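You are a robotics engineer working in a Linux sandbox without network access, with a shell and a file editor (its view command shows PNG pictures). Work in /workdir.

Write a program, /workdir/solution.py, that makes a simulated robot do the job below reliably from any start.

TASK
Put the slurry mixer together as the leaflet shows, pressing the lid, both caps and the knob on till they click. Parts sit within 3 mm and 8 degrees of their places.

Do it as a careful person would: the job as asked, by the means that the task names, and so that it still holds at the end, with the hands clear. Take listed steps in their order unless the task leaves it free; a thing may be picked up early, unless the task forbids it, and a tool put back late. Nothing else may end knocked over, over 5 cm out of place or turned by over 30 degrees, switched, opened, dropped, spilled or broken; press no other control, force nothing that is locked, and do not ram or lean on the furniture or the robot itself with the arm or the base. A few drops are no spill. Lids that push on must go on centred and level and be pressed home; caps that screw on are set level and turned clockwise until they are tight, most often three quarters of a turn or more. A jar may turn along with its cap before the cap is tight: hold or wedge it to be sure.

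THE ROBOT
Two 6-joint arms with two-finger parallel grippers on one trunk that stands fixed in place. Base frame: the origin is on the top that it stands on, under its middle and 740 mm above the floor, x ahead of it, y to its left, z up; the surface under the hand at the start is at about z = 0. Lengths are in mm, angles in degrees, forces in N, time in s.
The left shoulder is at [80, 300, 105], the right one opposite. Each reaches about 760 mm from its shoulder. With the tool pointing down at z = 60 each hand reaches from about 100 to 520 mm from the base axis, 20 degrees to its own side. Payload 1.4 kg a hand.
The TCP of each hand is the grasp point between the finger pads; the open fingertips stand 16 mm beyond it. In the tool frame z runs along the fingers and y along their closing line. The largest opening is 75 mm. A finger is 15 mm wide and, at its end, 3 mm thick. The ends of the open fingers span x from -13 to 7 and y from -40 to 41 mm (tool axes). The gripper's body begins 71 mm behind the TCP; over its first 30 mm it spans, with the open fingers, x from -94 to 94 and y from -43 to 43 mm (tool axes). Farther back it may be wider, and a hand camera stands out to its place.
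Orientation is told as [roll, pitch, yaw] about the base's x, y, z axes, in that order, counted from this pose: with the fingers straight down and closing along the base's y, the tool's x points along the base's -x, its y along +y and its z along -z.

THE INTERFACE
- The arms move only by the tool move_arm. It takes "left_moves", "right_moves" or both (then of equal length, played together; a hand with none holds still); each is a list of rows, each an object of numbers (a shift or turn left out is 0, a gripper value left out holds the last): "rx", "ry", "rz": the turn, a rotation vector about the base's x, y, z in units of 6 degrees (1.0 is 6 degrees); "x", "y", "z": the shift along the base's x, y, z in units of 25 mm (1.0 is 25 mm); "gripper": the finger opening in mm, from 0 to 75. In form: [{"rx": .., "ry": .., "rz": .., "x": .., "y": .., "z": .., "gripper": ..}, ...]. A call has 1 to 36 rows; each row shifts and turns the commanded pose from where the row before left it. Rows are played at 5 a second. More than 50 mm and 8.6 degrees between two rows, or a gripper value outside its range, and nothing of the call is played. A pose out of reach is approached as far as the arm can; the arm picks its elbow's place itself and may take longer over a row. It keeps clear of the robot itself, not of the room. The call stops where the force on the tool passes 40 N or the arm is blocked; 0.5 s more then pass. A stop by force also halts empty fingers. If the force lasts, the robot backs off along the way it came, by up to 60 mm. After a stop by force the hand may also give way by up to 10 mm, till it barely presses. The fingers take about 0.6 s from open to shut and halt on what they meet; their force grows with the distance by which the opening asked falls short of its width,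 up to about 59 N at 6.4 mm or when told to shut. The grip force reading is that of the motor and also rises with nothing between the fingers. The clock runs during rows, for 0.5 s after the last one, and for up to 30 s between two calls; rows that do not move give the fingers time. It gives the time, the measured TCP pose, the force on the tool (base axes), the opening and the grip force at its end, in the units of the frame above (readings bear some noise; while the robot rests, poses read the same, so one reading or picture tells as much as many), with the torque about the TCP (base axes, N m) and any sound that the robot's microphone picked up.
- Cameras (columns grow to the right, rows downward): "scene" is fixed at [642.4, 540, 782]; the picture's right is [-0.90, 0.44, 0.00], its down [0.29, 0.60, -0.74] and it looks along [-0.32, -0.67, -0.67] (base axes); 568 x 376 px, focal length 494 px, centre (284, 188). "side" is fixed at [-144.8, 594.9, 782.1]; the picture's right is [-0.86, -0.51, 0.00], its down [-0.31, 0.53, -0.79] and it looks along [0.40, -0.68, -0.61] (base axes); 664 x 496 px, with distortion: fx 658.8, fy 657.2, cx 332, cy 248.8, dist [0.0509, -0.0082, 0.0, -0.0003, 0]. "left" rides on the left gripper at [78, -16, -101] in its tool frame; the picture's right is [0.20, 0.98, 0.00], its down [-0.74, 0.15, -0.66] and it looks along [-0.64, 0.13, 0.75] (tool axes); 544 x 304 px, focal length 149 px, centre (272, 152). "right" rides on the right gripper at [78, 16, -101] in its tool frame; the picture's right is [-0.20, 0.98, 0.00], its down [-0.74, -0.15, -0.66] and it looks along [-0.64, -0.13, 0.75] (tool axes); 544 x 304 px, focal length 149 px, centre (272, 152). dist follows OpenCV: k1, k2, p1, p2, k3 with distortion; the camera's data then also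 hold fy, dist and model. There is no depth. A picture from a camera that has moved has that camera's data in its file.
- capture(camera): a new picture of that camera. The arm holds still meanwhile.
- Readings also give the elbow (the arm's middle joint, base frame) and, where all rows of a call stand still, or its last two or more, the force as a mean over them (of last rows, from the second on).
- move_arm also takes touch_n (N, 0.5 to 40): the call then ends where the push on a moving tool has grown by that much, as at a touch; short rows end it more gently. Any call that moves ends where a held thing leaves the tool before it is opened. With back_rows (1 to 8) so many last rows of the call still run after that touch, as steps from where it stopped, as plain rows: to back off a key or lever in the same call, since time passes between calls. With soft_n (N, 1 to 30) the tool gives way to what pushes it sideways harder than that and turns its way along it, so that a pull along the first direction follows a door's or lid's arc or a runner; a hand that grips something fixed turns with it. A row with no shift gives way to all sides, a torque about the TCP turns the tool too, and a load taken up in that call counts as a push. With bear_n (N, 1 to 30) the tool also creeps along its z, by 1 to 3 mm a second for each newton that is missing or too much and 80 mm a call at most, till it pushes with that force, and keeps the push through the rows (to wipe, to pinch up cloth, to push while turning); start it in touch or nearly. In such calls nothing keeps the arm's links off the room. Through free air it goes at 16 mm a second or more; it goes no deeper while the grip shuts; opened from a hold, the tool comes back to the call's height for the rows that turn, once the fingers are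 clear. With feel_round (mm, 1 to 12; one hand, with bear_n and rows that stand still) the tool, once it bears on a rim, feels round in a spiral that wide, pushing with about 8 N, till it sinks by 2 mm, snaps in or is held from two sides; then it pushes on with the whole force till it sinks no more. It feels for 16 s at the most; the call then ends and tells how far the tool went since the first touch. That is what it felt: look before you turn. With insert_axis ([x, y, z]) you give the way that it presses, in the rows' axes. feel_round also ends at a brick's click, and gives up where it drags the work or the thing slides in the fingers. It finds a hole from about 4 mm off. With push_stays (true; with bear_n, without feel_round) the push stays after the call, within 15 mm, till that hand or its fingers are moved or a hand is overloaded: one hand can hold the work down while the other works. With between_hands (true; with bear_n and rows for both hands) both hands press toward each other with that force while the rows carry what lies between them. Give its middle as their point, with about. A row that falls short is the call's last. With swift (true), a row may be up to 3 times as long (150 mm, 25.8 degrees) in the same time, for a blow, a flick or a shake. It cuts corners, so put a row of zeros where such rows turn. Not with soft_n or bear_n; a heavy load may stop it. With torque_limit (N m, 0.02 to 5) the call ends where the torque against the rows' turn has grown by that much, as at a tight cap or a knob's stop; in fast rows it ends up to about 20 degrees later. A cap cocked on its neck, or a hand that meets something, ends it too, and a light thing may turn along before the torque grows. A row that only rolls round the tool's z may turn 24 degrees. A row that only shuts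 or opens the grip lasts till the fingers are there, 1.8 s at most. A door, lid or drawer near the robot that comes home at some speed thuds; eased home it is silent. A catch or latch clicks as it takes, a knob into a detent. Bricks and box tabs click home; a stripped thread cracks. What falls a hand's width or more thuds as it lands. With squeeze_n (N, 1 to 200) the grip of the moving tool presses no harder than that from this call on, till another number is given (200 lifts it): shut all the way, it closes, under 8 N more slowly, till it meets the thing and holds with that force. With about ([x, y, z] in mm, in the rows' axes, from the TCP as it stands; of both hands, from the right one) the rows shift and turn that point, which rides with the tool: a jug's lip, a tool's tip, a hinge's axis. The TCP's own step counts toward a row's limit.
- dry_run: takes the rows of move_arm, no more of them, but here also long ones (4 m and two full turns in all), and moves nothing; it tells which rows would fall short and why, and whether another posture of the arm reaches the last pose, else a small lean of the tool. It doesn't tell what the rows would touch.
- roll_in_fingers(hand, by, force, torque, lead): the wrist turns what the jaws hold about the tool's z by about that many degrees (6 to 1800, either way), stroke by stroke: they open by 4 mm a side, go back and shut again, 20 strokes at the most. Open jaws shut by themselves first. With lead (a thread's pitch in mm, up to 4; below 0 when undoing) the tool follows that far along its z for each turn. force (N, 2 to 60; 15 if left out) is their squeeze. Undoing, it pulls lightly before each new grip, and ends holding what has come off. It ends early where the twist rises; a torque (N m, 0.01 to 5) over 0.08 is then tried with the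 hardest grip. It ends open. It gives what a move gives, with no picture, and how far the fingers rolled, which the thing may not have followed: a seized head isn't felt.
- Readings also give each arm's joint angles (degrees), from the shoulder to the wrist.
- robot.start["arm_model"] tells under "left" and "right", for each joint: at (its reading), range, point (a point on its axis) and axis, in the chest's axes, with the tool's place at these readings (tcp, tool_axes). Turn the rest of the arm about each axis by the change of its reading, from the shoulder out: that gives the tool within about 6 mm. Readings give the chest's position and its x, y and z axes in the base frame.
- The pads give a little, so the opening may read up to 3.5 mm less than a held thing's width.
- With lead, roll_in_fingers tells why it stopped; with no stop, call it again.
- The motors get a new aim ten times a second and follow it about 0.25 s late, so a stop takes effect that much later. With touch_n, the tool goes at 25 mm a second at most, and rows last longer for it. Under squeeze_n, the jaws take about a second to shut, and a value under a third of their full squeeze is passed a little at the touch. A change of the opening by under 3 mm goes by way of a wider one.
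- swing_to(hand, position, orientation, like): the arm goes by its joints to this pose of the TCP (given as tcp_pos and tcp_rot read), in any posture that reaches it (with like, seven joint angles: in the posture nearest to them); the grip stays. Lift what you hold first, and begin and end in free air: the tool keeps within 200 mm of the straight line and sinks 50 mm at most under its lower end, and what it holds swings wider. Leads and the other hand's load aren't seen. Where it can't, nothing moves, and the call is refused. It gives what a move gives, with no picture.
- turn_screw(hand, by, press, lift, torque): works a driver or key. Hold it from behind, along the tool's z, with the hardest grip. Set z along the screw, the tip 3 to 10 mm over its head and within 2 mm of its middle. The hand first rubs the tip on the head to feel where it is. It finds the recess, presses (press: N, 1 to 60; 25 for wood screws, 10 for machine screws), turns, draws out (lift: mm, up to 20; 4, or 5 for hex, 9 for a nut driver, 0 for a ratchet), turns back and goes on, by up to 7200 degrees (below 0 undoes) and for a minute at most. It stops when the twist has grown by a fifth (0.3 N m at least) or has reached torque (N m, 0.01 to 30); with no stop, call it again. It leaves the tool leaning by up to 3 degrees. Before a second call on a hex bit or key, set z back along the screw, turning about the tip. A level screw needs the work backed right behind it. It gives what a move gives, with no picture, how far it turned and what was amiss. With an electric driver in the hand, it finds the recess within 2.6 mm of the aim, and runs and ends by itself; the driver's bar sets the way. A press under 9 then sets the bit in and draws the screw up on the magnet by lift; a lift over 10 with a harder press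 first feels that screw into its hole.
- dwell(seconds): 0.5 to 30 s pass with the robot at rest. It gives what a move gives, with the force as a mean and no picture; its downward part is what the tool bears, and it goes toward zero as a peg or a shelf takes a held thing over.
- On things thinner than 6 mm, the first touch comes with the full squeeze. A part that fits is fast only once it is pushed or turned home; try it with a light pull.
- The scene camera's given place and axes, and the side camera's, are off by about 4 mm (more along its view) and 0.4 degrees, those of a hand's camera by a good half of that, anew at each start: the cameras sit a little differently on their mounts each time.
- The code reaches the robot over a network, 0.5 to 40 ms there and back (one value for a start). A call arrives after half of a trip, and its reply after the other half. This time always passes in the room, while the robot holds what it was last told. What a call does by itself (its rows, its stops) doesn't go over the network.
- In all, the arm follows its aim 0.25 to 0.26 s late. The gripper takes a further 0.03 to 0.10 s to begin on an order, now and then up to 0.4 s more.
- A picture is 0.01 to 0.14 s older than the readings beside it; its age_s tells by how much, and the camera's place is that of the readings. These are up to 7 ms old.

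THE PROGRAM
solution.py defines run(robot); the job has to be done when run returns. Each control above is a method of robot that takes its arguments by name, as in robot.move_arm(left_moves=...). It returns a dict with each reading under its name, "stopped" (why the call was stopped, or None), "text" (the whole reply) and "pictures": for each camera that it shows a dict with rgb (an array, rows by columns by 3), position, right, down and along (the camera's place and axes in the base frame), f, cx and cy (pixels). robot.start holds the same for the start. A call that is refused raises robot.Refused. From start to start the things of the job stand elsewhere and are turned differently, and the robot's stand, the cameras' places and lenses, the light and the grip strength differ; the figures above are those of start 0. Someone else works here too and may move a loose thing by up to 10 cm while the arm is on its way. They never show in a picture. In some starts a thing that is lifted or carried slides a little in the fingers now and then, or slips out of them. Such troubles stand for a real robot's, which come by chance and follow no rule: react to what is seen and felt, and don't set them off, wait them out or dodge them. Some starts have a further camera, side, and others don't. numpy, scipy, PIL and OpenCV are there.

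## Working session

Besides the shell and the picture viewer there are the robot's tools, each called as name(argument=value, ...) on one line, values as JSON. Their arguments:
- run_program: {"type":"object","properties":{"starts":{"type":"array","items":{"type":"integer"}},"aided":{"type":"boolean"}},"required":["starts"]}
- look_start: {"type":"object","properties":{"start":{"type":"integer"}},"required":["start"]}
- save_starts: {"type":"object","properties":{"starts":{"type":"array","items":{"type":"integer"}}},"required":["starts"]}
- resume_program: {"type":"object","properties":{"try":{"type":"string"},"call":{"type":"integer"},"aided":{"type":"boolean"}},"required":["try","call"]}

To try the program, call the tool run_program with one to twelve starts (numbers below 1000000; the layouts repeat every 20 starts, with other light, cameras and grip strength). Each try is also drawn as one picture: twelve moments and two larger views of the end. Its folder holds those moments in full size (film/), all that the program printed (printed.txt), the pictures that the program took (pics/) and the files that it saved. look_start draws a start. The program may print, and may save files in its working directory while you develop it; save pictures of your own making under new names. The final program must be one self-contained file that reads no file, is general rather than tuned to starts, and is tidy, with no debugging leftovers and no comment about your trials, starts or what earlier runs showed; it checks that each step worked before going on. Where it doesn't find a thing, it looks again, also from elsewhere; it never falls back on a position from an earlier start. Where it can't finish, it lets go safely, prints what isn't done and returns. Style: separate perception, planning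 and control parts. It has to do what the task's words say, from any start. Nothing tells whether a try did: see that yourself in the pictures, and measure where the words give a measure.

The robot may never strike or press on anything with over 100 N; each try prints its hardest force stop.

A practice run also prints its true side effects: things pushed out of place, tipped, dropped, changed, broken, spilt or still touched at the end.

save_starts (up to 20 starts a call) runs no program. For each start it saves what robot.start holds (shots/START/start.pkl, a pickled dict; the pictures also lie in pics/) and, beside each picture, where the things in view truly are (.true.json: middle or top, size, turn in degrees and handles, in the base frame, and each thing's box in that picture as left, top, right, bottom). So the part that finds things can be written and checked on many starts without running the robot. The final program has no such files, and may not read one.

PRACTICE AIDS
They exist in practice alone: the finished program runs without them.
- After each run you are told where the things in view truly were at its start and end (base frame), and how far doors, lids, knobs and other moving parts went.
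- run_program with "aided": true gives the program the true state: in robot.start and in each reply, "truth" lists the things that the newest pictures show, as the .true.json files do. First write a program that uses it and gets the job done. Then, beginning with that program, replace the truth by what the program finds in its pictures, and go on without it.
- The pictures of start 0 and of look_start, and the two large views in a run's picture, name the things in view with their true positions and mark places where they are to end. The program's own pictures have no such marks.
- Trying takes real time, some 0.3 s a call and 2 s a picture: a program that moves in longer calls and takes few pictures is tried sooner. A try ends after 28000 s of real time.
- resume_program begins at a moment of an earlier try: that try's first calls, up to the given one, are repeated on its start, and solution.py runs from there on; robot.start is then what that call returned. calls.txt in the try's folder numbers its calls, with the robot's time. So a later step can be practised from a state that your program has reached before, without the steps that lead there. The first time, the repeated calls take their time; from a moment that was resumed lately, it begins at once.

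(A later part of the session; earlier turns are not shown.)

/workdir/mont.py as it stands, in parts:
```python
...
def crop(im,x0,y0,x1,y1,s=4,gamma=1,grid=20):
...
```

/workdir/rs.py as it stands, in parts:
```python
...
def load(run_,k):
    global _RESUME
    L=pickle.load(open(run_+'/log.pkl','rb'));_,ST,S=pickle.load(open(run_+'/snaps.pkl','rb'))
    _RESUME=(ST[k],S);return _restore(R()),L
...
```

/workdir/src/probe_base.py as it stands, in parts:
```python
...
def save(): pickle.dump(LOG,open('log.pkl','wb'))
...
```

run_program(starts=[412,413,414,415,416,417,418,419], aided=false)

```text
start 412: the program ran to its end; ended at 987 s after 448 calls; force stops 0; side effects: none; picture: runs/052_start412/film.png
truly, at the start (base frame, mm): mixer jug middle [302.0, -146.0, 55.0], turned -76.0 degrees; square shaft middle [483.0, 31.0, 81.0], turned -88.0 degrees; wire beater middle [235.0, 17.0, 15.0], turned -176.0 degrees; beater spacer middle [151.0, -250.0, 6.0], turned -3.0 degrees; wire beater middle [384.0, -3.0, 15.0], turned 171.0 degrees; shaft bush middle [445.0, -143.0, 12.0], turned 159.0 degrees; mixer crank middle [139.0, -186.0, 12.0], turned 30.0 degrees; mixer lid middle [280.0, -308.0, 13.0], turned -178.0 degrees; shaft cap middle [449.0, -284.0, 8.0], turned 108.0 degrees; crank knob middle [141.0, 57.0, 14.0], turned 41.0 degrees; spout cap middle [202.0, -222.0, 8.0], turned 36.0 degrees; broccoli crown middle [386.0, 279.0, 29.0], turned -146.0 degrees; broccoli crown middle [386.0, 207.0, 29.0], turned -99.0 degrees; pineapple chunk middle [312.0, 279.0, 18.0], turned -177.0 degrees; pineapple chunk middle [313.0, 206.0, 18.0], turned -130.0 degrees; vegetable board middle [314.0, 207.0, 5.0], turned -90.0 degrees
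truly, at the end (base frame, mm): mixer jug middle [302.0, -146.0, 55.0], turned -76.0 degrees; square shaft middle [297.0, -126.0, 83.0], turned -75.0 degrees; wire beater middle [297.0, -126.0, 44.0], turned -164.0 degrees; beater spacer middle [297.0, -126.0, 65.0], turned -161.0 degrees; wire beater middle [296.0, -126.0, 85.0], turned -164.0 degrees; shaft bush middle [297.0, -126.0, 126.0], turned 106.0 degrees; mixer crank middle [302.0, -145.0, 150.0], turned -75.0 degrees; mixer lid middle [297.0, -127.0, 115.0], turned -76.0 degrees; shaft cap middle [297.0, -126.0, 158.0], turned 139.0 degrees; crank knob middle [307.0, -167.0, 160.0], turned -6.0 degrees; spout cap middle [264.0, -135.0, 123.0], turned 74.0 degrees; pineapple chunk middle [312.0, 279.0, 18.0], turned -177.0 degrees; broccoli crown middle [386.0, 279.0, 29.0], turned -146.0 degrees; mushroom cap middle [242.0, 279.0, 21.0], turned 121.0 degrees; pineapple chunk middle [313.0, 206.0, 18.0], turned -130.0 degrees; broccoli crown middle [386.0, 207.0, 29.0], turned -99.0 degrees
The mixer is put together.

start 413: the program ran to its end; ended at 1013 s after 460 calls; force stops 0; side effects: none; picture: runs/052_start413/film.png
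truly, at the start (base frame, mm): mixer jug middle [337.0, -138.0, 55.0], turned -90.0 degrees; square shaft middle [466.0, 32.0, 81.0], turned -93.0 degrees; wire beater middle [262.0, 11.0, 15.0], turned -99.0 degrees; beater spacer middle [220.0, -194.0, 6.0], turned 60.0 degrees; wire beater middle [373.0, 6.0, 15.0], turned -77.0 degrees; shaft bush middle [188.0, 41.0, 12.0], turned 171.0 degrees; mixer crank middle [303.0, -261.0, 12.0], turned 114.0 degrees; mixer lid middle [458.0, -259.0, 13.0], turned -98.0 degrees; shaft cap middle [432.0, -123.0, 8.0], turned -46.0 degrees; crank knob middle [204.0, -104.0, 14.0], turned 52.0 degrees; spout cap middle [157.0, -64.0, 8.0], turned 36.0 degrees; broccoli crown middle [386.0, 279.0, 29.0], turned -146.0 degrees; broccoli crown middle [386.0, 207.0, 29.0], turned -99.0 degrees; pineapple chunk middle [312.0, 279.0, 18.0], turned -177.0 degrees; pineapple chunk middle [313.0, 206.0, 18.0], turned -130.0 degrees; vegetable board middle [314.0, 207.0, 5.0], turned -90.0 degrees
truly, at the end (base frame, mm): mixer jug middle [337.0, -138.0, 55.0], turned -90.0 degrees; square shaft middle [338.0, -118.0, 83.0], turned -89.0 degrees; wire beater middle [338.0, -118.0, 44.0], turned -90.0 degrees; beater spacer middle [338.0, -118.0, 65.0], turned 91.0 degrees; wire beater middle [338.0, -118.0, 85.0], turned -90.0 degrees; shaft bush middle [338.0, -118.0, 126.0], turned -179.0 degrees; mixer crank middle [338.0, -138.0, 150.0], turned -90.0 degrees; mixer lid middle [337.0, -118.0, 115.0], turned -89.0 degrees; shaft cap middle [338.0, -118.0, 158.0], turned -127.0 degrees; crank knob middle [338.0, -161.0, 160.0], turned 20.0 degrees; spout cap middle [303.0, -119.0, 123.0], turned -1.0 degrees; pineapple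 chunk middle [312.0, 279.0, 18.0], turned -177.0 degrees; broccoli crown middle [386.0, 279.0, 29.0], turned -146.0 degrees; mushroom cap middle [242.0, 279.0, 21.0], turned 121.0 degrees; pineapple chunk middle [313.0, 206.0, 18.0], turned -130.0 degrees; broccoli crown middle [386.0, 207.0, 29.0], turned -99.0 degrees
The mixer is put together.

start 414: the program ran to its end; ended at 1111 s after 494 calls; force stops 0; side effects: none; picture: runs/052_start414/film.png
truly, at the start (base frame, mm): mixer jug middle [349.0, -117.0, 55.0], turned -83.0 degrees; square shaft middle [472.0, -33.0, 81.0], turned -89.0 degrees; wire beater middle [214.0, 29.0, 15.0], turned -112.0 degrees; beater spacer middle [432.0, -104.0, 6.0], turned 60.0 degrees; wire beater middle [369.0, 32.0, 15.0], turned 117.0 degrees; shaft bush middle [221.0, -308.0, 12.0], turned 128.0 degrees; mixer crank middle [248.0, -98.0, 12.0], turned -115.0 degrees; mixer lid middle [434.0, -269.0, 13.0], turned 82.0 degrees; shaft cap middle [181.0, -63.0, 8.0], turned 81.0 degrees; crank knob middle [443.0, -155.0, 14.0], turned 21.0 degrees; spout cap middle [146.0, -119.0, 8.0], turned -89.0 degrees; broccoli crown middle [386.0, 279.0, 29.0], turned -146.0 degrees; broccoli crown middle [386.0, 207.0, 29.0], turned -99.0 degrees; pineapple chunk middle [312.0, 279.0, 18.0], turned -177.0 degrees; pineapple chunk middle [313.0, 206.0, 18.0], turned -130.0 degrees; vegetable board middle [314.0, 207.0, 5.0], turned -90.0 degrees
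truly, at the end (base frame, mm): mixer jug middle [349.0, -116.0, 55.0], turned -83.0 degrees; square shaft middle [347.0, -97.0, 83.0], turned -83.0 degrees; wire beater middle [348.0, -97.0, 86.0], turned -173.0 degrees; beater spacer middle [348.0, -96.0, 65.0], turned 97.0 degrees; wire beater middle [347.0, -97.0, 44.0], turned -173.0 degrees; shaft bush middle [347.0, -97.0, 126.0], turned -173.0 degrees; mixer crank middle [351.0, -117.0, 150.0], turned -84.0 degrees; mixer lid middle [347.0, -97.0, 115.0], turned -83.0 degrees; shaft cap middle [348.0, -98.0, 158.0], turned 46.0 degrees; crank knob middle [353.0, -139.0, 159.0], turned 2.0 degrees; spout cap middle [313.0, -101.0, 123.0], turned -103.0 degrees; pineapple chunk middle [312.0, 279.0, 18.0], turned -177.0 degrees; broccoli crown middle [386.0, 279.0, 29.0], turned -146.0 degrees; mushroom cap middle [242.0, 279.0, 21.0], turned 121.0 degrees; pineapple chunk middle [313.0, 206.0, 18.0], turned -130.0 degrees; broccoli crown middle [386.0, 207.0, 29.0], turned -99.0 degrees
Setback with the bush: the arm fell short
The mixer is put together.

start 415: the program ran to its end; ended at 1143 s after 486 calls; force stops 0; side effects: none; picture: runs/052_start415/film.png
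truly, at the start (base frame, mm): mixer jug middle [387.0, -121.0, 55.0], turned -90.0 degrees; square shaft middle [462.0, -8.0, 81.0], turned -95.0 degrees; wire beater middle [129.0, -57.0, 15.0], turned 72.0 degrees; beater spacer middle [217.0, -228.0, 6.0], turned -89.0 degrees; wire beater middle [271.0, 38.0, 15.0], turned -106.0 degrees; shaft bush middle [176.0, -169.0, 12.0], turned -19.0 degrees; mixer crank middle [241.0, -91.0, 12.0], turned 93.0 degrees; mixer lid middle [406.0, -291.0, 13.0], turned 10.0 degrees; shaft cap middle [479.0, -116.0, 8.0], turned -129.0 degrees; crank knob middle [257.0, -234.0, 14.0], turned 31.0 degrees; spout cap middle [310.0, -314.0, 8.0], turned -117.0 degrees; broccoli crown middle [386.0, 279.0, 29.0], turned -146.0 degrees; broccoli crown middle [386.0, 207.0, 29.0], turned -99.0 degrees; pineapple chunk middle [312.0, 279.0, 18.0], turned -177.0 degrees; pineapple chunk middle [313.0, 206.0, 18.0], turned -130.0 degrees; vegetable board middle [314.0, 207.0, 5.0], turned -90.0 degrees
truly, at the end (base frame, mm): mixer jug middle [387.0, -121.0, 55.0], turned -90.0 degrees; square shaft middle [387.0, -101.0, 83.0], turned -88.0 degrees; wire beater middle [386.0, -101.0, 43.0], turned 2.0 degrees; beater spacer middle [386.0, -101.0, 65.0], turned -90.0 degrees; wire beater middle [386.0, -101.0, 85.0], turned -89.0 degrees; shaft bush middle [387.0, -101.0, 126.0], turned 1.0 degrees; mixer crank middle [386.0, -121.0, 150.0], turned -91.0 degrees; mixer lid middle [387.0, -101.0, 115.0], turned -91.0 degrees; shaft cap middle [386.0, -101.0, 158.0], turned 166.0 degrees; crank knob middle [386.0, -144.0, 160.0], turned 58.0 degrees; spout cap middle [353.0, -101.0, 123.0], turned -88.0 degrees; pineapple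 chunk middle [312.0, 279.0, 18.0], turned -177.0 degrees; broccoli crown middle [386.0, 279.0, 29.0], turned -146.0 degrees; mushroom cap middle [242.0, 279.0, 21.0], turned 121.0 degrees; pineapple chunk middle [313.0, 206.0, 18.0], turned -130.0 degrees; broccoli crown middle [386.0, 207.0, 29.0], turned -99.0 degrees
The mixer is put together.

start 416: the program ran to its end; ended at 1076 s after 463 calls; force stops 0; side effects: none; picture: runs/052_start416/film.png
truly, at the start (base frame, mm): mixer jug middle [432.0, -129.0, 55.0], turned -116.0 degrees; square shaft middle [468.0, 3.0, 81.0], turned -91.0 degrees; wire beater middle [136.0, 27.0, 15.0], turned 104.0 degrees; beater spacer middle [327.0, -122.0, 6.0], turned -175.0 degrees; wire beater middle [304.0, 31.0, 15.0], turned -43.0 degrees; shaft bush middle [201.0, -279.0, 12.0], turned 180.0 degrees; mixer crank middle [264.0, -314.0, 12.0], turned 101.0 degrees; mixer lid middle [102.0, -136.0, 13.0], turned -114.0 degrees; shaft cap middle [373.0, -291.0, 8.0], turned -23.0 degrees; crank knob middle [228.0, -83.0, 14.0], turned -164.0 degrees; spout cap middle [213.0, -146.0, 8.0], turned -148.0 degrees; broccoli crown middle [386.0, 279.0, 29.0], turned -146.0 degrees; broccoli crown middle [386.0, 207.0, 29.0], turned -99.0 degrees; pineapple chunk middle [312.0, 279.0, 18.0], turned -177.0 degrees; pineapple chunk middle [313.0, 206.0, 18.0], turned -130.0 degrees; vegetable board middle [314.0, 207.0, 5.0], turned -90.0 degrees
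truly, at the end (base frame, mm): mixer jug middle [432.0, -129.0, 55.0], turned -116.0 degrees; square shaft middle [441.0, -111.0, 83.0], turned -27.0 degrees; wire beater middle [441.0, -111.0, 85.0], turned 61.0 degrees; beater spacer middle [441.0, -110.0, 65.0], turned 151.0 degrees; wire beater middle [441.0, -110.0, 43.0], turned -29.0 degrees; shaft bush middle [441.0, -111.0, 126.0], turned -116.0 degrees; mixer crank middle [431.0, -129.0, 150.0], turned -117.0 degrees; mixer lid middle [441.0, -111.0, 115.0], turned -117.0 degrees; shaft cap middle [441.0, -111.0, 158.0], turned -5.0 degrees; crank knob middle [421.0, -149.0, 160.0], turned 164.0 degrees; spout cap middle [411.0, -96.0, 123.0], turned -176.0 degrees; pineapple chunk middle [312.0, 279.0, 18.0], turned -177.0 degrees; broccoli crown middle [386.0, 279.0, 29.0], turned -146.0 degrees; pineapple chunk middle [313.0, 206.0, 18.0], turned -130.0 degrees; broccoli crown middle [386.0, 207.0, 29.0], turned -99.0 degrees; mushroom cap middle [242.0, 207.0, 21.0], turned 168.0 degrees
The mixer is put together.

start 417: the program ran to its end; ended at 1071 s after 467 calls; force stops 0; side effects: none; picture: runs/052_start417/film.png
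truly, at the start (base frame, mm): mixer jug middle [346.0, -116.0, 55.0], turned -89.0 degrees; square shaft middle [427.0, 11.0, 81.0], turned -94.0 degrees; wire beater middle [167.0, -36.0, 15.0], turned 23.0 degrees; beater spacer middle [455.0, -60.0, 6.0], turned -36.0 degrees; wire beater middle [298.0, 34.0, 15.0], turned -102.0 degrees; shaft bush middle [475.0, -111.0, 12.0], turned -12.0 degrees; mixer crank middle [251.0, -306.0, 12.0], turned 12.0 degrees; mixer lid middle [459.0, -285.0, 13.0], turned 170.0 degrees; shaft cap middle [164.0, -155.0, 8.0], turned -39.0 degrees; crank knob middle [244.0, -219.0, 14.0], turned -76.0 degrees; spout cap middle [216.0, -157.0, 8.0], turned -98.0 degrees; broccoli crown middle [386.0, 279.0, 29.0], turned -146.0 degrees; broccoli crown middle [386.0, 207.0, 29.0], turned -99.0 degrees; pineapple chunk middle [312.0, 279.0, 18.0], turned -177.0 degrees; pineapple chunk middle [313.0, 206.0, 18.0], turned -130.0 degrees; vegetable board middle [314.0, 207.0, 5.0], turned -90.0 degrees
truly, at the end (base frame, mm): mixer jug middle [346.0, -116.0, 55.0], turned -89.0 degrees; square shaft middle [347.0, -96.0, 83.0], turned 180.0 degrees; wire beater middle [346.0, -95.0, 43.0], turned 1.0 degrees; beater spacer middle [346.0, -95.0, 65.0], turned -91.0 degrees; wire beater middle [347.0, -95.0, 85.0], turned -90.0 degrees; shaft bush middle [347.0, -96.0, 126.0], turned 2.0 degrees; mixer crank middle [347.0, -115.0, 150.0], turned -90.0 degrees; mixer lid middle [346.0, -96.0, 115.0], turned -89.0 degrees; shaft cap middle [347.0, -96.0, 158.0], turned -38.0 degrees; crank knob middle [348.0, -138.0, 160.0], turned -58.0 degrees; spout cap middle [312.0, -97.0, 123.0], turned -90.0 degrees; pineapple chunk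 middle [312.0, 279.0, 18.0], turned -177.0 degrees; broccoli crown middle [386.0, 279.0, 29.0], turned -146.0 degrees; mushroom cap middle [242.0, 279.0, 21.0], turned 121.0 degrees; pineapple chunk middle [313.0, 206.0, 18.0], turned -130.0 degrees; broccoli crown middle [386.0, 207.0, 29.0], turned -99.0 degrees
The mixer is put together.

start 418: the program ran to its end; ended at 1111 s after 499 calls; force stops 0; side effects: none; picture: runs/052_start418/film.png
truly, at the start (base frame, mm): mixer jug middle [335.0, -118.0, 55.0], turned -2.0 degrees; square shaft middle [464.0, 21.0, 81.0], turned -90.0 degrees; wire beater middle [146.0, 17.0, 15.0], turned 82.0 degrees; beater spacer middle [370.0, 1.0, 6.0], turned -133.0 degrees; wire beater middle [251.0, 33.0, 15.0], turned -79.0 degrees; shaft bush middle [486.0, -45.0, 12.0], turned 65.0 degrees; mixer crank middle [186.0, -65.0, 12.0], turned 147.0 degrees; mixer lid middle [401.0, -340.0, 13.0], turned -20.0 degrees; shaft cap middle [303.0, -332.0, 8.0], turned 122.0 degrees; crank knob middle [274.0, -272.0, 14.0], turned 88.0 degrees; spout cap middle [222.0, -208.0, 8.0], turned 84.0 degrees; broccoli crown middle [386.0, 279.0, 29.0], turned -146.0 degrees; broccoli crown middle [386.0, 207.0, 29.0], turned -99.0 degrees; pineapple chunk middle [312.0, 279.0, 18.0], turned -177.0 degrees; pineapple chunk middle [313.0, 206.0, 18.0], turned -130.0 degrees; vegetable board middle [314.0, 207.0, 5.0], turned -90.0 degrees
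truly, at the end (base frame, mm): mixer jug middle [335.0, -118.0, 55.0], turned -1.0 degrees; square shaft middle [315.0, -118.0, 83.0], turned -91.0 degrees; wire beater middle [315.0, -118.0, 43.0], turned 90.0 degrees; beater spacer middle [315.0, -118.0, 65.0], turned -87.0 degrees; wire beater middle [315.0, -119.0, 85.0], turned -89.0 degrees; shaft bush middle [315.0, -118.0, 126.0], turned 91.0 degrees; mixer crank middle [335.0, -119.0, 150.0], turned -2.0 degrees; mixer lid middle [315.0, -118.0, 115.0], turned -1.0 degrees; shaft cap middle [315.0, -118.0, 158.0], turned 159.0 degrees; crank knob middle [358.0, -120.0, 160.0], turned 106.0 degrees; spout cap middle [314.0, -152.0, 123.0], turned 122.0 degrees; pineapple chunk middle [312.0, 279.0, 18.0], turned -177.0 degrees; broccoli crown middle [386.0, 279.0, 29.0], turned -146.0 degrees; mushroom cap middle [242.0, 279.0, 21.0], turned 121.0 degrees; pineapple chunk middle [313.0, 206.0, 18.0], turned -130.0 degrees; broccoli crown middle [386.0, 207.0, 29.0], turned -99.0 degrees
Setback with the lid: it is not where it was
The mixer is put together.

start 419: the program ran to its end; ended at 1091 s after 488 calls; force stops 0; side effects: none; picture: runs/052_start419/film.png
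truly, at the start (base frame, mm): mixer jug middle [354.0, -115.0, 55.0], turned -86.0 degrees; square shaft middle [461.0, 1.0, 81.0], turned -83.0 degrees; wire beater middle [226.0, -66.0, 15.0], turned -28.0 degrees; beater spacer middle [225.0, -167.0, 6.0], turned -126.0 degrees; wire beater middle [356.0, 18.0, 15.0], turned -74.0 degrees; shaft bush middle [484.0, -188.0, 12.0], turned -157.0 degrees; mixer crank middle [128.0, -48.0, 12.0], turned -164.0 degrees; mixer lid middle [315.0, -268.0, 13.0], turned 97.0 degrees; shaft cap middle [489.0, -240.0, 8.0], turned 78.0 degrees; crank knob middle [116.0, -2.0, 14.0], turned 173.0 degrees; spout cap middle [175.0, -160.0, 8.0], turned -110.0 degrees; broccoli crown middle [386.0, 279.0, 29.0], turned -146.0 degrees; broccoli crown middle [386.0, 207.0, 29.0], turned -99.0 degrees; pineapple chunk middle [312.0, 279.0, 18.0], turned -177.0 degrees; pineapple chunk middle [313.0, 206.0, 18.0], turned -130.0 degrees; vegetable board middle [314.0, 207.0, 5.0], turned -90.0 degrees
truly, at the end (base frame, mm): mixer jug middle [354.0, -115.0, 55.0], turned -86.0 degrees; square shaft middle [353.0, -95.0, 83.0], turned -85.0 degrees; wire beater middle [352.0, -95.0, 44.0], turned -85.0 degrees; beater spacer middle [353.0, -94.0, 65.0], turned -84.0 degrees; wire beater middle [353.0, -94.0, 86.0], turned -85.0 degrees; shaft bush middle [353.0, -95.0, 126.0], turned -176.0 degrees; mixer crank middle [355.0, -114.0, 150.0], turned -86.0 degrees; mixer lid middle [353.0, -95.0, 115.0], turned -87.0 degrees; shaft cap middle [354.0, -94.0, 158.0], turned 114.0 degrees; crank knob middle [357.0, -136.0, 160.0], turned 115.0 degrees; spout cap middle [319.0, -97.0, 123.0], turned -99.0 degrees; pineapple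 chunk middle [312.0, 279.0, 18.0], turned -177.0 degrees; broccoli crown middle [386.0, 279.0, 29.0], turned -146.0 degrees; mushroom cap middle [242.0, 279.0, 21.0], turned 121.0 degrees; pineapple chunk middle [313.0, 206.0, 18.0], turned -130.0 degrees; broccoli crown middle [386.0, 207.0, 29.0], turned -99.0 degrees
The mixer is put together.
```

```bash
cd /workdir && ls && ls runs/052_start415/pics | head -30 && python3 - <<'E'
from PIL import Image, ImageDraw
import glob
ds=sorted(glob.glob('runs/051_start*'))+sorted(glob.glob('runs/052_start*'))
W,H=320,260
sheet=Image.new('RGB',(W*5,H*4))
for i,d in enumerate(ds):
    f=sorted(glob.glob(d+'/film/11_*.png'))[0]
    im=Image.open(f).convert('RGB')
    w,h=im.size
    print(d,im.size)
    im=im.crop((int(w*.22),int(h*.2),int(w*.74),int(h*.76))).resize((W,H),Image.LANCZOS)
    ImageDraw.Draw(im).text((4,4),d[-3:],fill=(255,255,0))
    sheet.paste(im,((i%5)*W,(i//5)*H))
sheet.save('ends_051_052.png')
E
sed -n 1,110p solution.py
```

```text
b.py
bak
bl.py
cal1.py
cal2.py
cal3.py
ck.py
cq.py
cq2.py
cq3.py
d1.py
d10.py
d11.py
d12.py
d2.py
d3.py
d4.py
d5.py
d6.py
d7.py
d8.py
d9.py
dev.py
e1.py
e10.py
e11.py
e12.py
e13.py
e14.py
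e15.py
e16.py
e2.py
e20.py
e21.py
e22.py
e3.py
e4.py
e5.py
e6.py
e7.py
e8.py
e9.py
ed.py
fb.py
jy.py
lib.py
lt.py
m
mont.py
n.sh
o1.txt
o2.txt
off.py
old
p1.py
pics
rp.py
rs.py
runs
shots
shp.py
sl.py
sn.py
solution.py
sp.py
src
st.py
start0
t.py
t1.py
t10.py
t11.py
t12.py
t13.py
t14.py
t15.py
t16.py
t17.py
t18.py
t19.py
t2.py
t20.py
t21.py
t22.py
t23.py
t24.py
t25.py
t3.py
t3b.py
t4.py
t5.py
t6.py
t7.py
t8.py
t9.py
td.py
tr.py
v
v114.png
x_ck.py
x_drop.py
x_inj.py
x_inj2.py
y1.py
y2.py
y3.py
000_left.json
000_left.png
000_right.json
000_right.png
000_scene.json
000_scene.png
000_side.json
000_side.png
009_left.json
009_left.png
011_left.json
011_left.png
014_left.json
014_left.png
016_left.json
016_left.png
019_left.json
019_left.png
021_left.json
021_left.png
025_right.json
025_right.png
028_right.json
028_right.png
030_right.json
030_right.png
033_right.json
033_right.png
035_right.json
035_right.png
runs/051_start400 (640, 400)
runs/051_start401 (640, 400)
runs/051_start402 (640, 400)
runs/051_start403 (640, 400)
runs/051_start404 (640, 400)
runs/051_start405 (640, 400)
runs/051_start406 (640, 400)
runs/051_start407 (640, 400)
runs/051_start408 (640, 400)
runs/051_start409 (640, 400)
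runs/051_start410 (640, 400)
runs/051_start411 (640, 400)
runs/052_start412 (640, 400)
runs/052_start413 (640, 400)
runs/052_start414 (640, 400)
runs/052_start415 (640, 400)
runs/052_start416 (640, 400)
runs/052_start417 (640, 400)
runs/052_start418 (640, 400)
runs/052_start419 (640, 400)
"""Puts the slurry mixer together.

The right hand fetches and fits the parts while the left hand's camera watches from the side.
The arms' readings are off by millimetres, so the program first measures those errors on the
parts themselves, and it lines up and checks every step by sight.
"""

import itertools
import re
from collections import namedtuple
from contextlib import suppress
from dataclasses import make_dataclass

import cv2
import numpy as np
from scipy.spatial import ConvexHull
from scipy.spatial.distance import cdist
from scipy.spatial.transform import Rotation


class Setback(Exception):
    """A step did not work out, and has to be looked at and tried again."""


class Lost(Setback):
    """A thing is not where it was thought to be."""


class Stuck(Exception):
    """The job cannot be finished."""


# ======================================================================
# Geometry. Poses are 4 x 4 matrices, lengths are mm, angles degrees.
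# ======================================================================

UP = np.array([0.0, 0.0, 1.0])
FINGERS_DOWN = np.diag([-1.0, 1.0, -1.0])
norm = np.linalg.norm


def unit(v):
    return v / (norm(v, axis=-1, keepdims=True) + 1e-12)


def wrap(angle, period=360.0):
    return (angle + period / 2) % period - period / 2


def bearing(v):
    return np.degrees(np.arctan2(v[..., 1], v[..., 0]))


def heading(angle):
    angle = np.radians(angle)
    return np.stack([np.cos(angle), np.sin(angle), 0 * angle], -1)


def rot(vector):
    """Rotation matrices of rotation vectors."""
    vector = np.radians(np.asarray(vector, float))
    if vector.ndim == 1:
        return cv2.Rodrigues(vector)[0]
    return Rotation.from_rotvec(vector.reshape(-1, 3)).as_matrix().reshape(vector.shape + (3,))


def pose(position=(0, 0, 0), rotation=np.eye(3)):
    result = np.zeros(np.broadcast_shapes(np.shape(position)[:-1], rotation.shape[:-2]) + (4, 4))
    result[..., :3, :3], result[..., :3, 3], result[..., 3, 3] = rotation, position, 1
    return result


def upright(position, yaw=0.0):
    return pose(position, rot(np.multiply.outer(yaw, UP)))


def turned(yaw):
    return upright((0, 0, 0), yaw)


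def hand_pose(position, yaw, tilt):
    """Fingers closing on a level line, and pointing ahead by tilt from straight down."""
    return upright(position, yaw) @ pose(rotation=rot(np.multiply.outer(tilt, [0, -1, 0])) @ FINGERS_DOWN)


def inverse(frame):
    return np.linalg.inv(frame)


def apply(frame, points):
    points = np.asarray(points, float)
    shift = frame[..., :3, 3] if points.ndim == 1 else frame[..., None, :3, 3]
    return points @ np.swapaxes(frame[..., :3, :3], -1, -2) + shift


def twist(six):
    """Pose made of a shift and a rotation vector."""
    six = np.asarray(six, float)
    return pose(six[..., :3], rot(six[..., 3:]))


def difference(start, end):
    """The shift and the rotation vector, in base axes, that lead from one pose to another."""
    turn = Rotation.from_matrix(end[..., :3, :3] @ np.swapaxes(start[..., :3, :3], -1, -2))
    return np.concatenate([end[..., :3, 3] - start[..., :3, 3], np.degrees(turn.as_rotvec())], -1)


def between(start, end, shares):
    steps = np.multiply.outer(shares, difference(start, end))
    return pose(start[:3, 3] + steps[..., :3], rot(steps[..., 3:]) @ start[:3, :3])
```

View /workdir/ends_051_052.png

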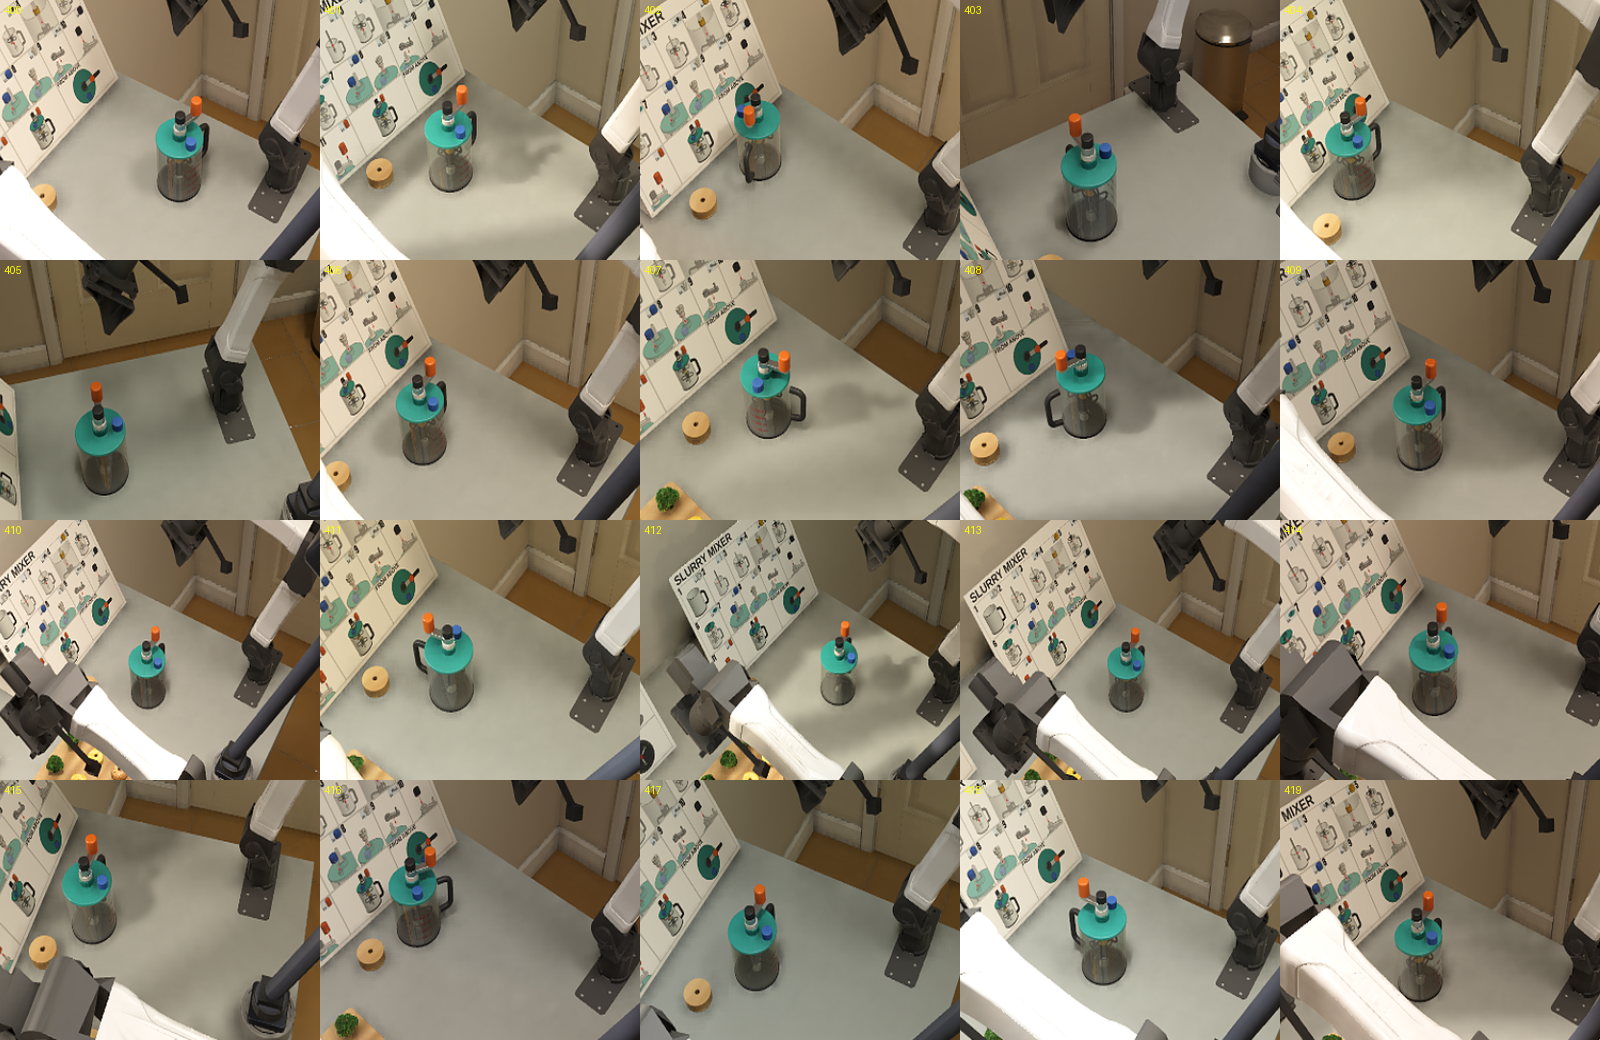

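```bash
cd /workdir && grep -n -i "beater" solution.py | head -40 && python3 - <<'E'
from PIL import Image
import glob, json
tiles=[]
for f in sorted(glob.glob('shots/*/pics/*.true.json')):
    t=json.load(open(f))
    items=t if isinstance(t,list) else t.get('things',t)
    for it in (items if isinstance(items,list) else items.values()):
        if isinstance(it,dict) and 'beater' in str(it.get('name','')) and 'wire' in str(it.get('name','')):
            b=it.get('box')
            if b: tiles.append(((b[2]-b[0])*(b[3]-b[1]),f.replace('.true.json','.png'),b,it.get('size')))
tiles.sort(reverse=True)
print(len(tiles),tiles[:3])
sheet=Image.new('RGB',(1200,600))
for i,(a,f,b,s) in enumerate(tiles[:8]):
    cx,cy=(b[0]+b[2])/2,(b[1]+b[3])/2
    r=max(b[2]-b[0],b[3]-b[1])*.65
    sheet.paste(Image.open(f).convert('RGB').crop((int(cx-r),int(cy-r),int(cx+r),int(cy+r))).resize((300,300),Image.LANCZOS),((i%4)*300,(i//4)*300))
sheet.save('beaters_zoom.png')
E
```

```text
261:def beater_shape():
262:    beater = Shape().drum(8.5, 0.8, 29.8).square(SQUARE_HOLE, 29.8)
267:            beater.line(r0 * arm + z0 * UP, r1 * arm + z1 * UP, 1.8)
269:            beater.bulk(2 + r / 16, 0, 18.5, r * arm[:2])
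270:    return beater
318:BEATER = Kind("beater", beater_shape(), BLACK, ring(4, 18), 90, 30, Waist(17, 30, 17))
343:    Step(BEATER, SHAFT, (0, 0, 4.3), SLACK, [OVER_SHAFT], False),
345:    Step(BEATER, SHAFT, (0, 0, 46.4), SLACK, [OVER_SHAFT], False),
1026:    return {JUG: 0.3, BEATER: 0.32, STAND: 0.5}.get(kind, 0.36)
1102:        missing = [LID, KNOB, SPOUT_CAP, SPACER, BEATER, BEATER]
1237:        """Find how the beaters and the crank lie within their play on the shaft."""
1239:            if thing.kind in (BEATER, CRANK):
1412:    """The turn that brings the crank in line with the jug's handle; with a regard of one, the beaters instead."""
1414:    lag = np.mean([wrap(yaw_of(thing.frame()) - crank, 90) for thing in scene.things if thing.kind is BEATER])
1419:    """Points that have to be in view to tell how the beaters and the crank are turned."""
1420:    rings = {BEATER: ring(34, 10), CRANK: ring(11, 22) + (*CRANK_PIN, 0)}
1439:    keep = {SHAFT: yaws % 90 == 0, BEATER: abs(yaws % 90 - 45) <= 15}.get(kind, True)
1993:        a lasting load on the crank the beaters creep round the shaft.
2057:        The crank has play on the shaft. If the beaters are askew, it goes as far as they need and then comes back.
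2119:            scores = self.scene.heights(self.watch(), part) + scores * (part.kind is BEATER)
2120:            if scores.argmax() <= slack and scores.max() > (0.75 if part.kind is BEATER else 1.2) * FAINT:
100 [(5688, 'shots/9/pics/000_left.png', [16, 0, 95, 72], [74.0, 74.0, 30.0]), (5478, 'shots/11/pics/000_left.png', [0, 0, 83, 66], [74.0, 74.0, 30.0]), (4745, 'shots/12/pics/000_right.png', [479, 0, 544, 73], [74.0, 74.0, 30.0])]
```

View /workdir/beaters_zoom.png

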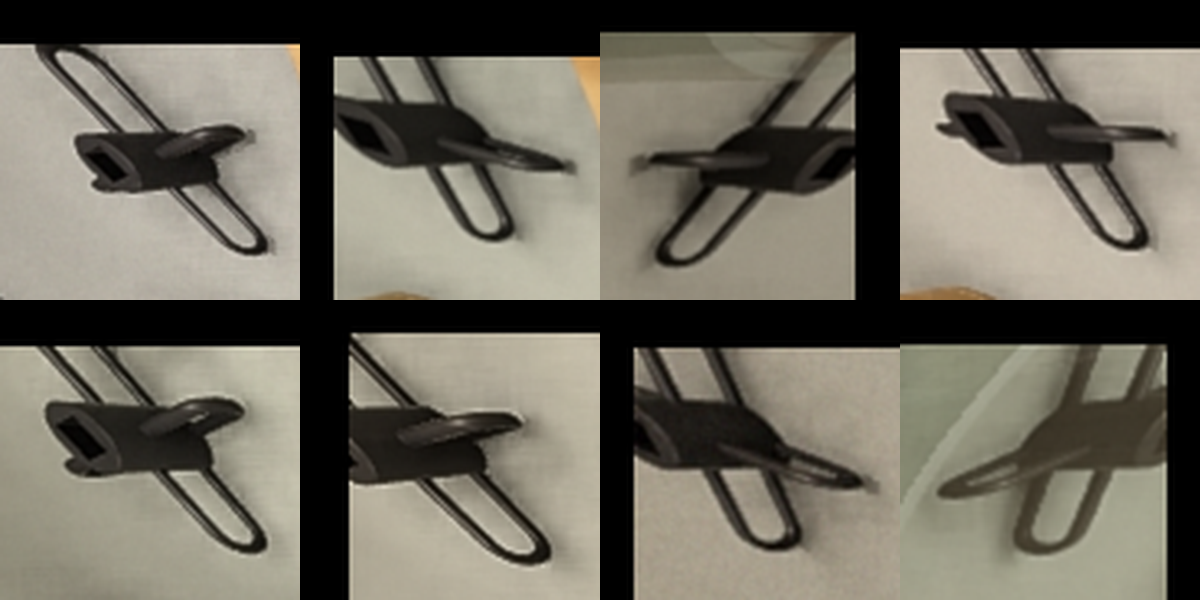

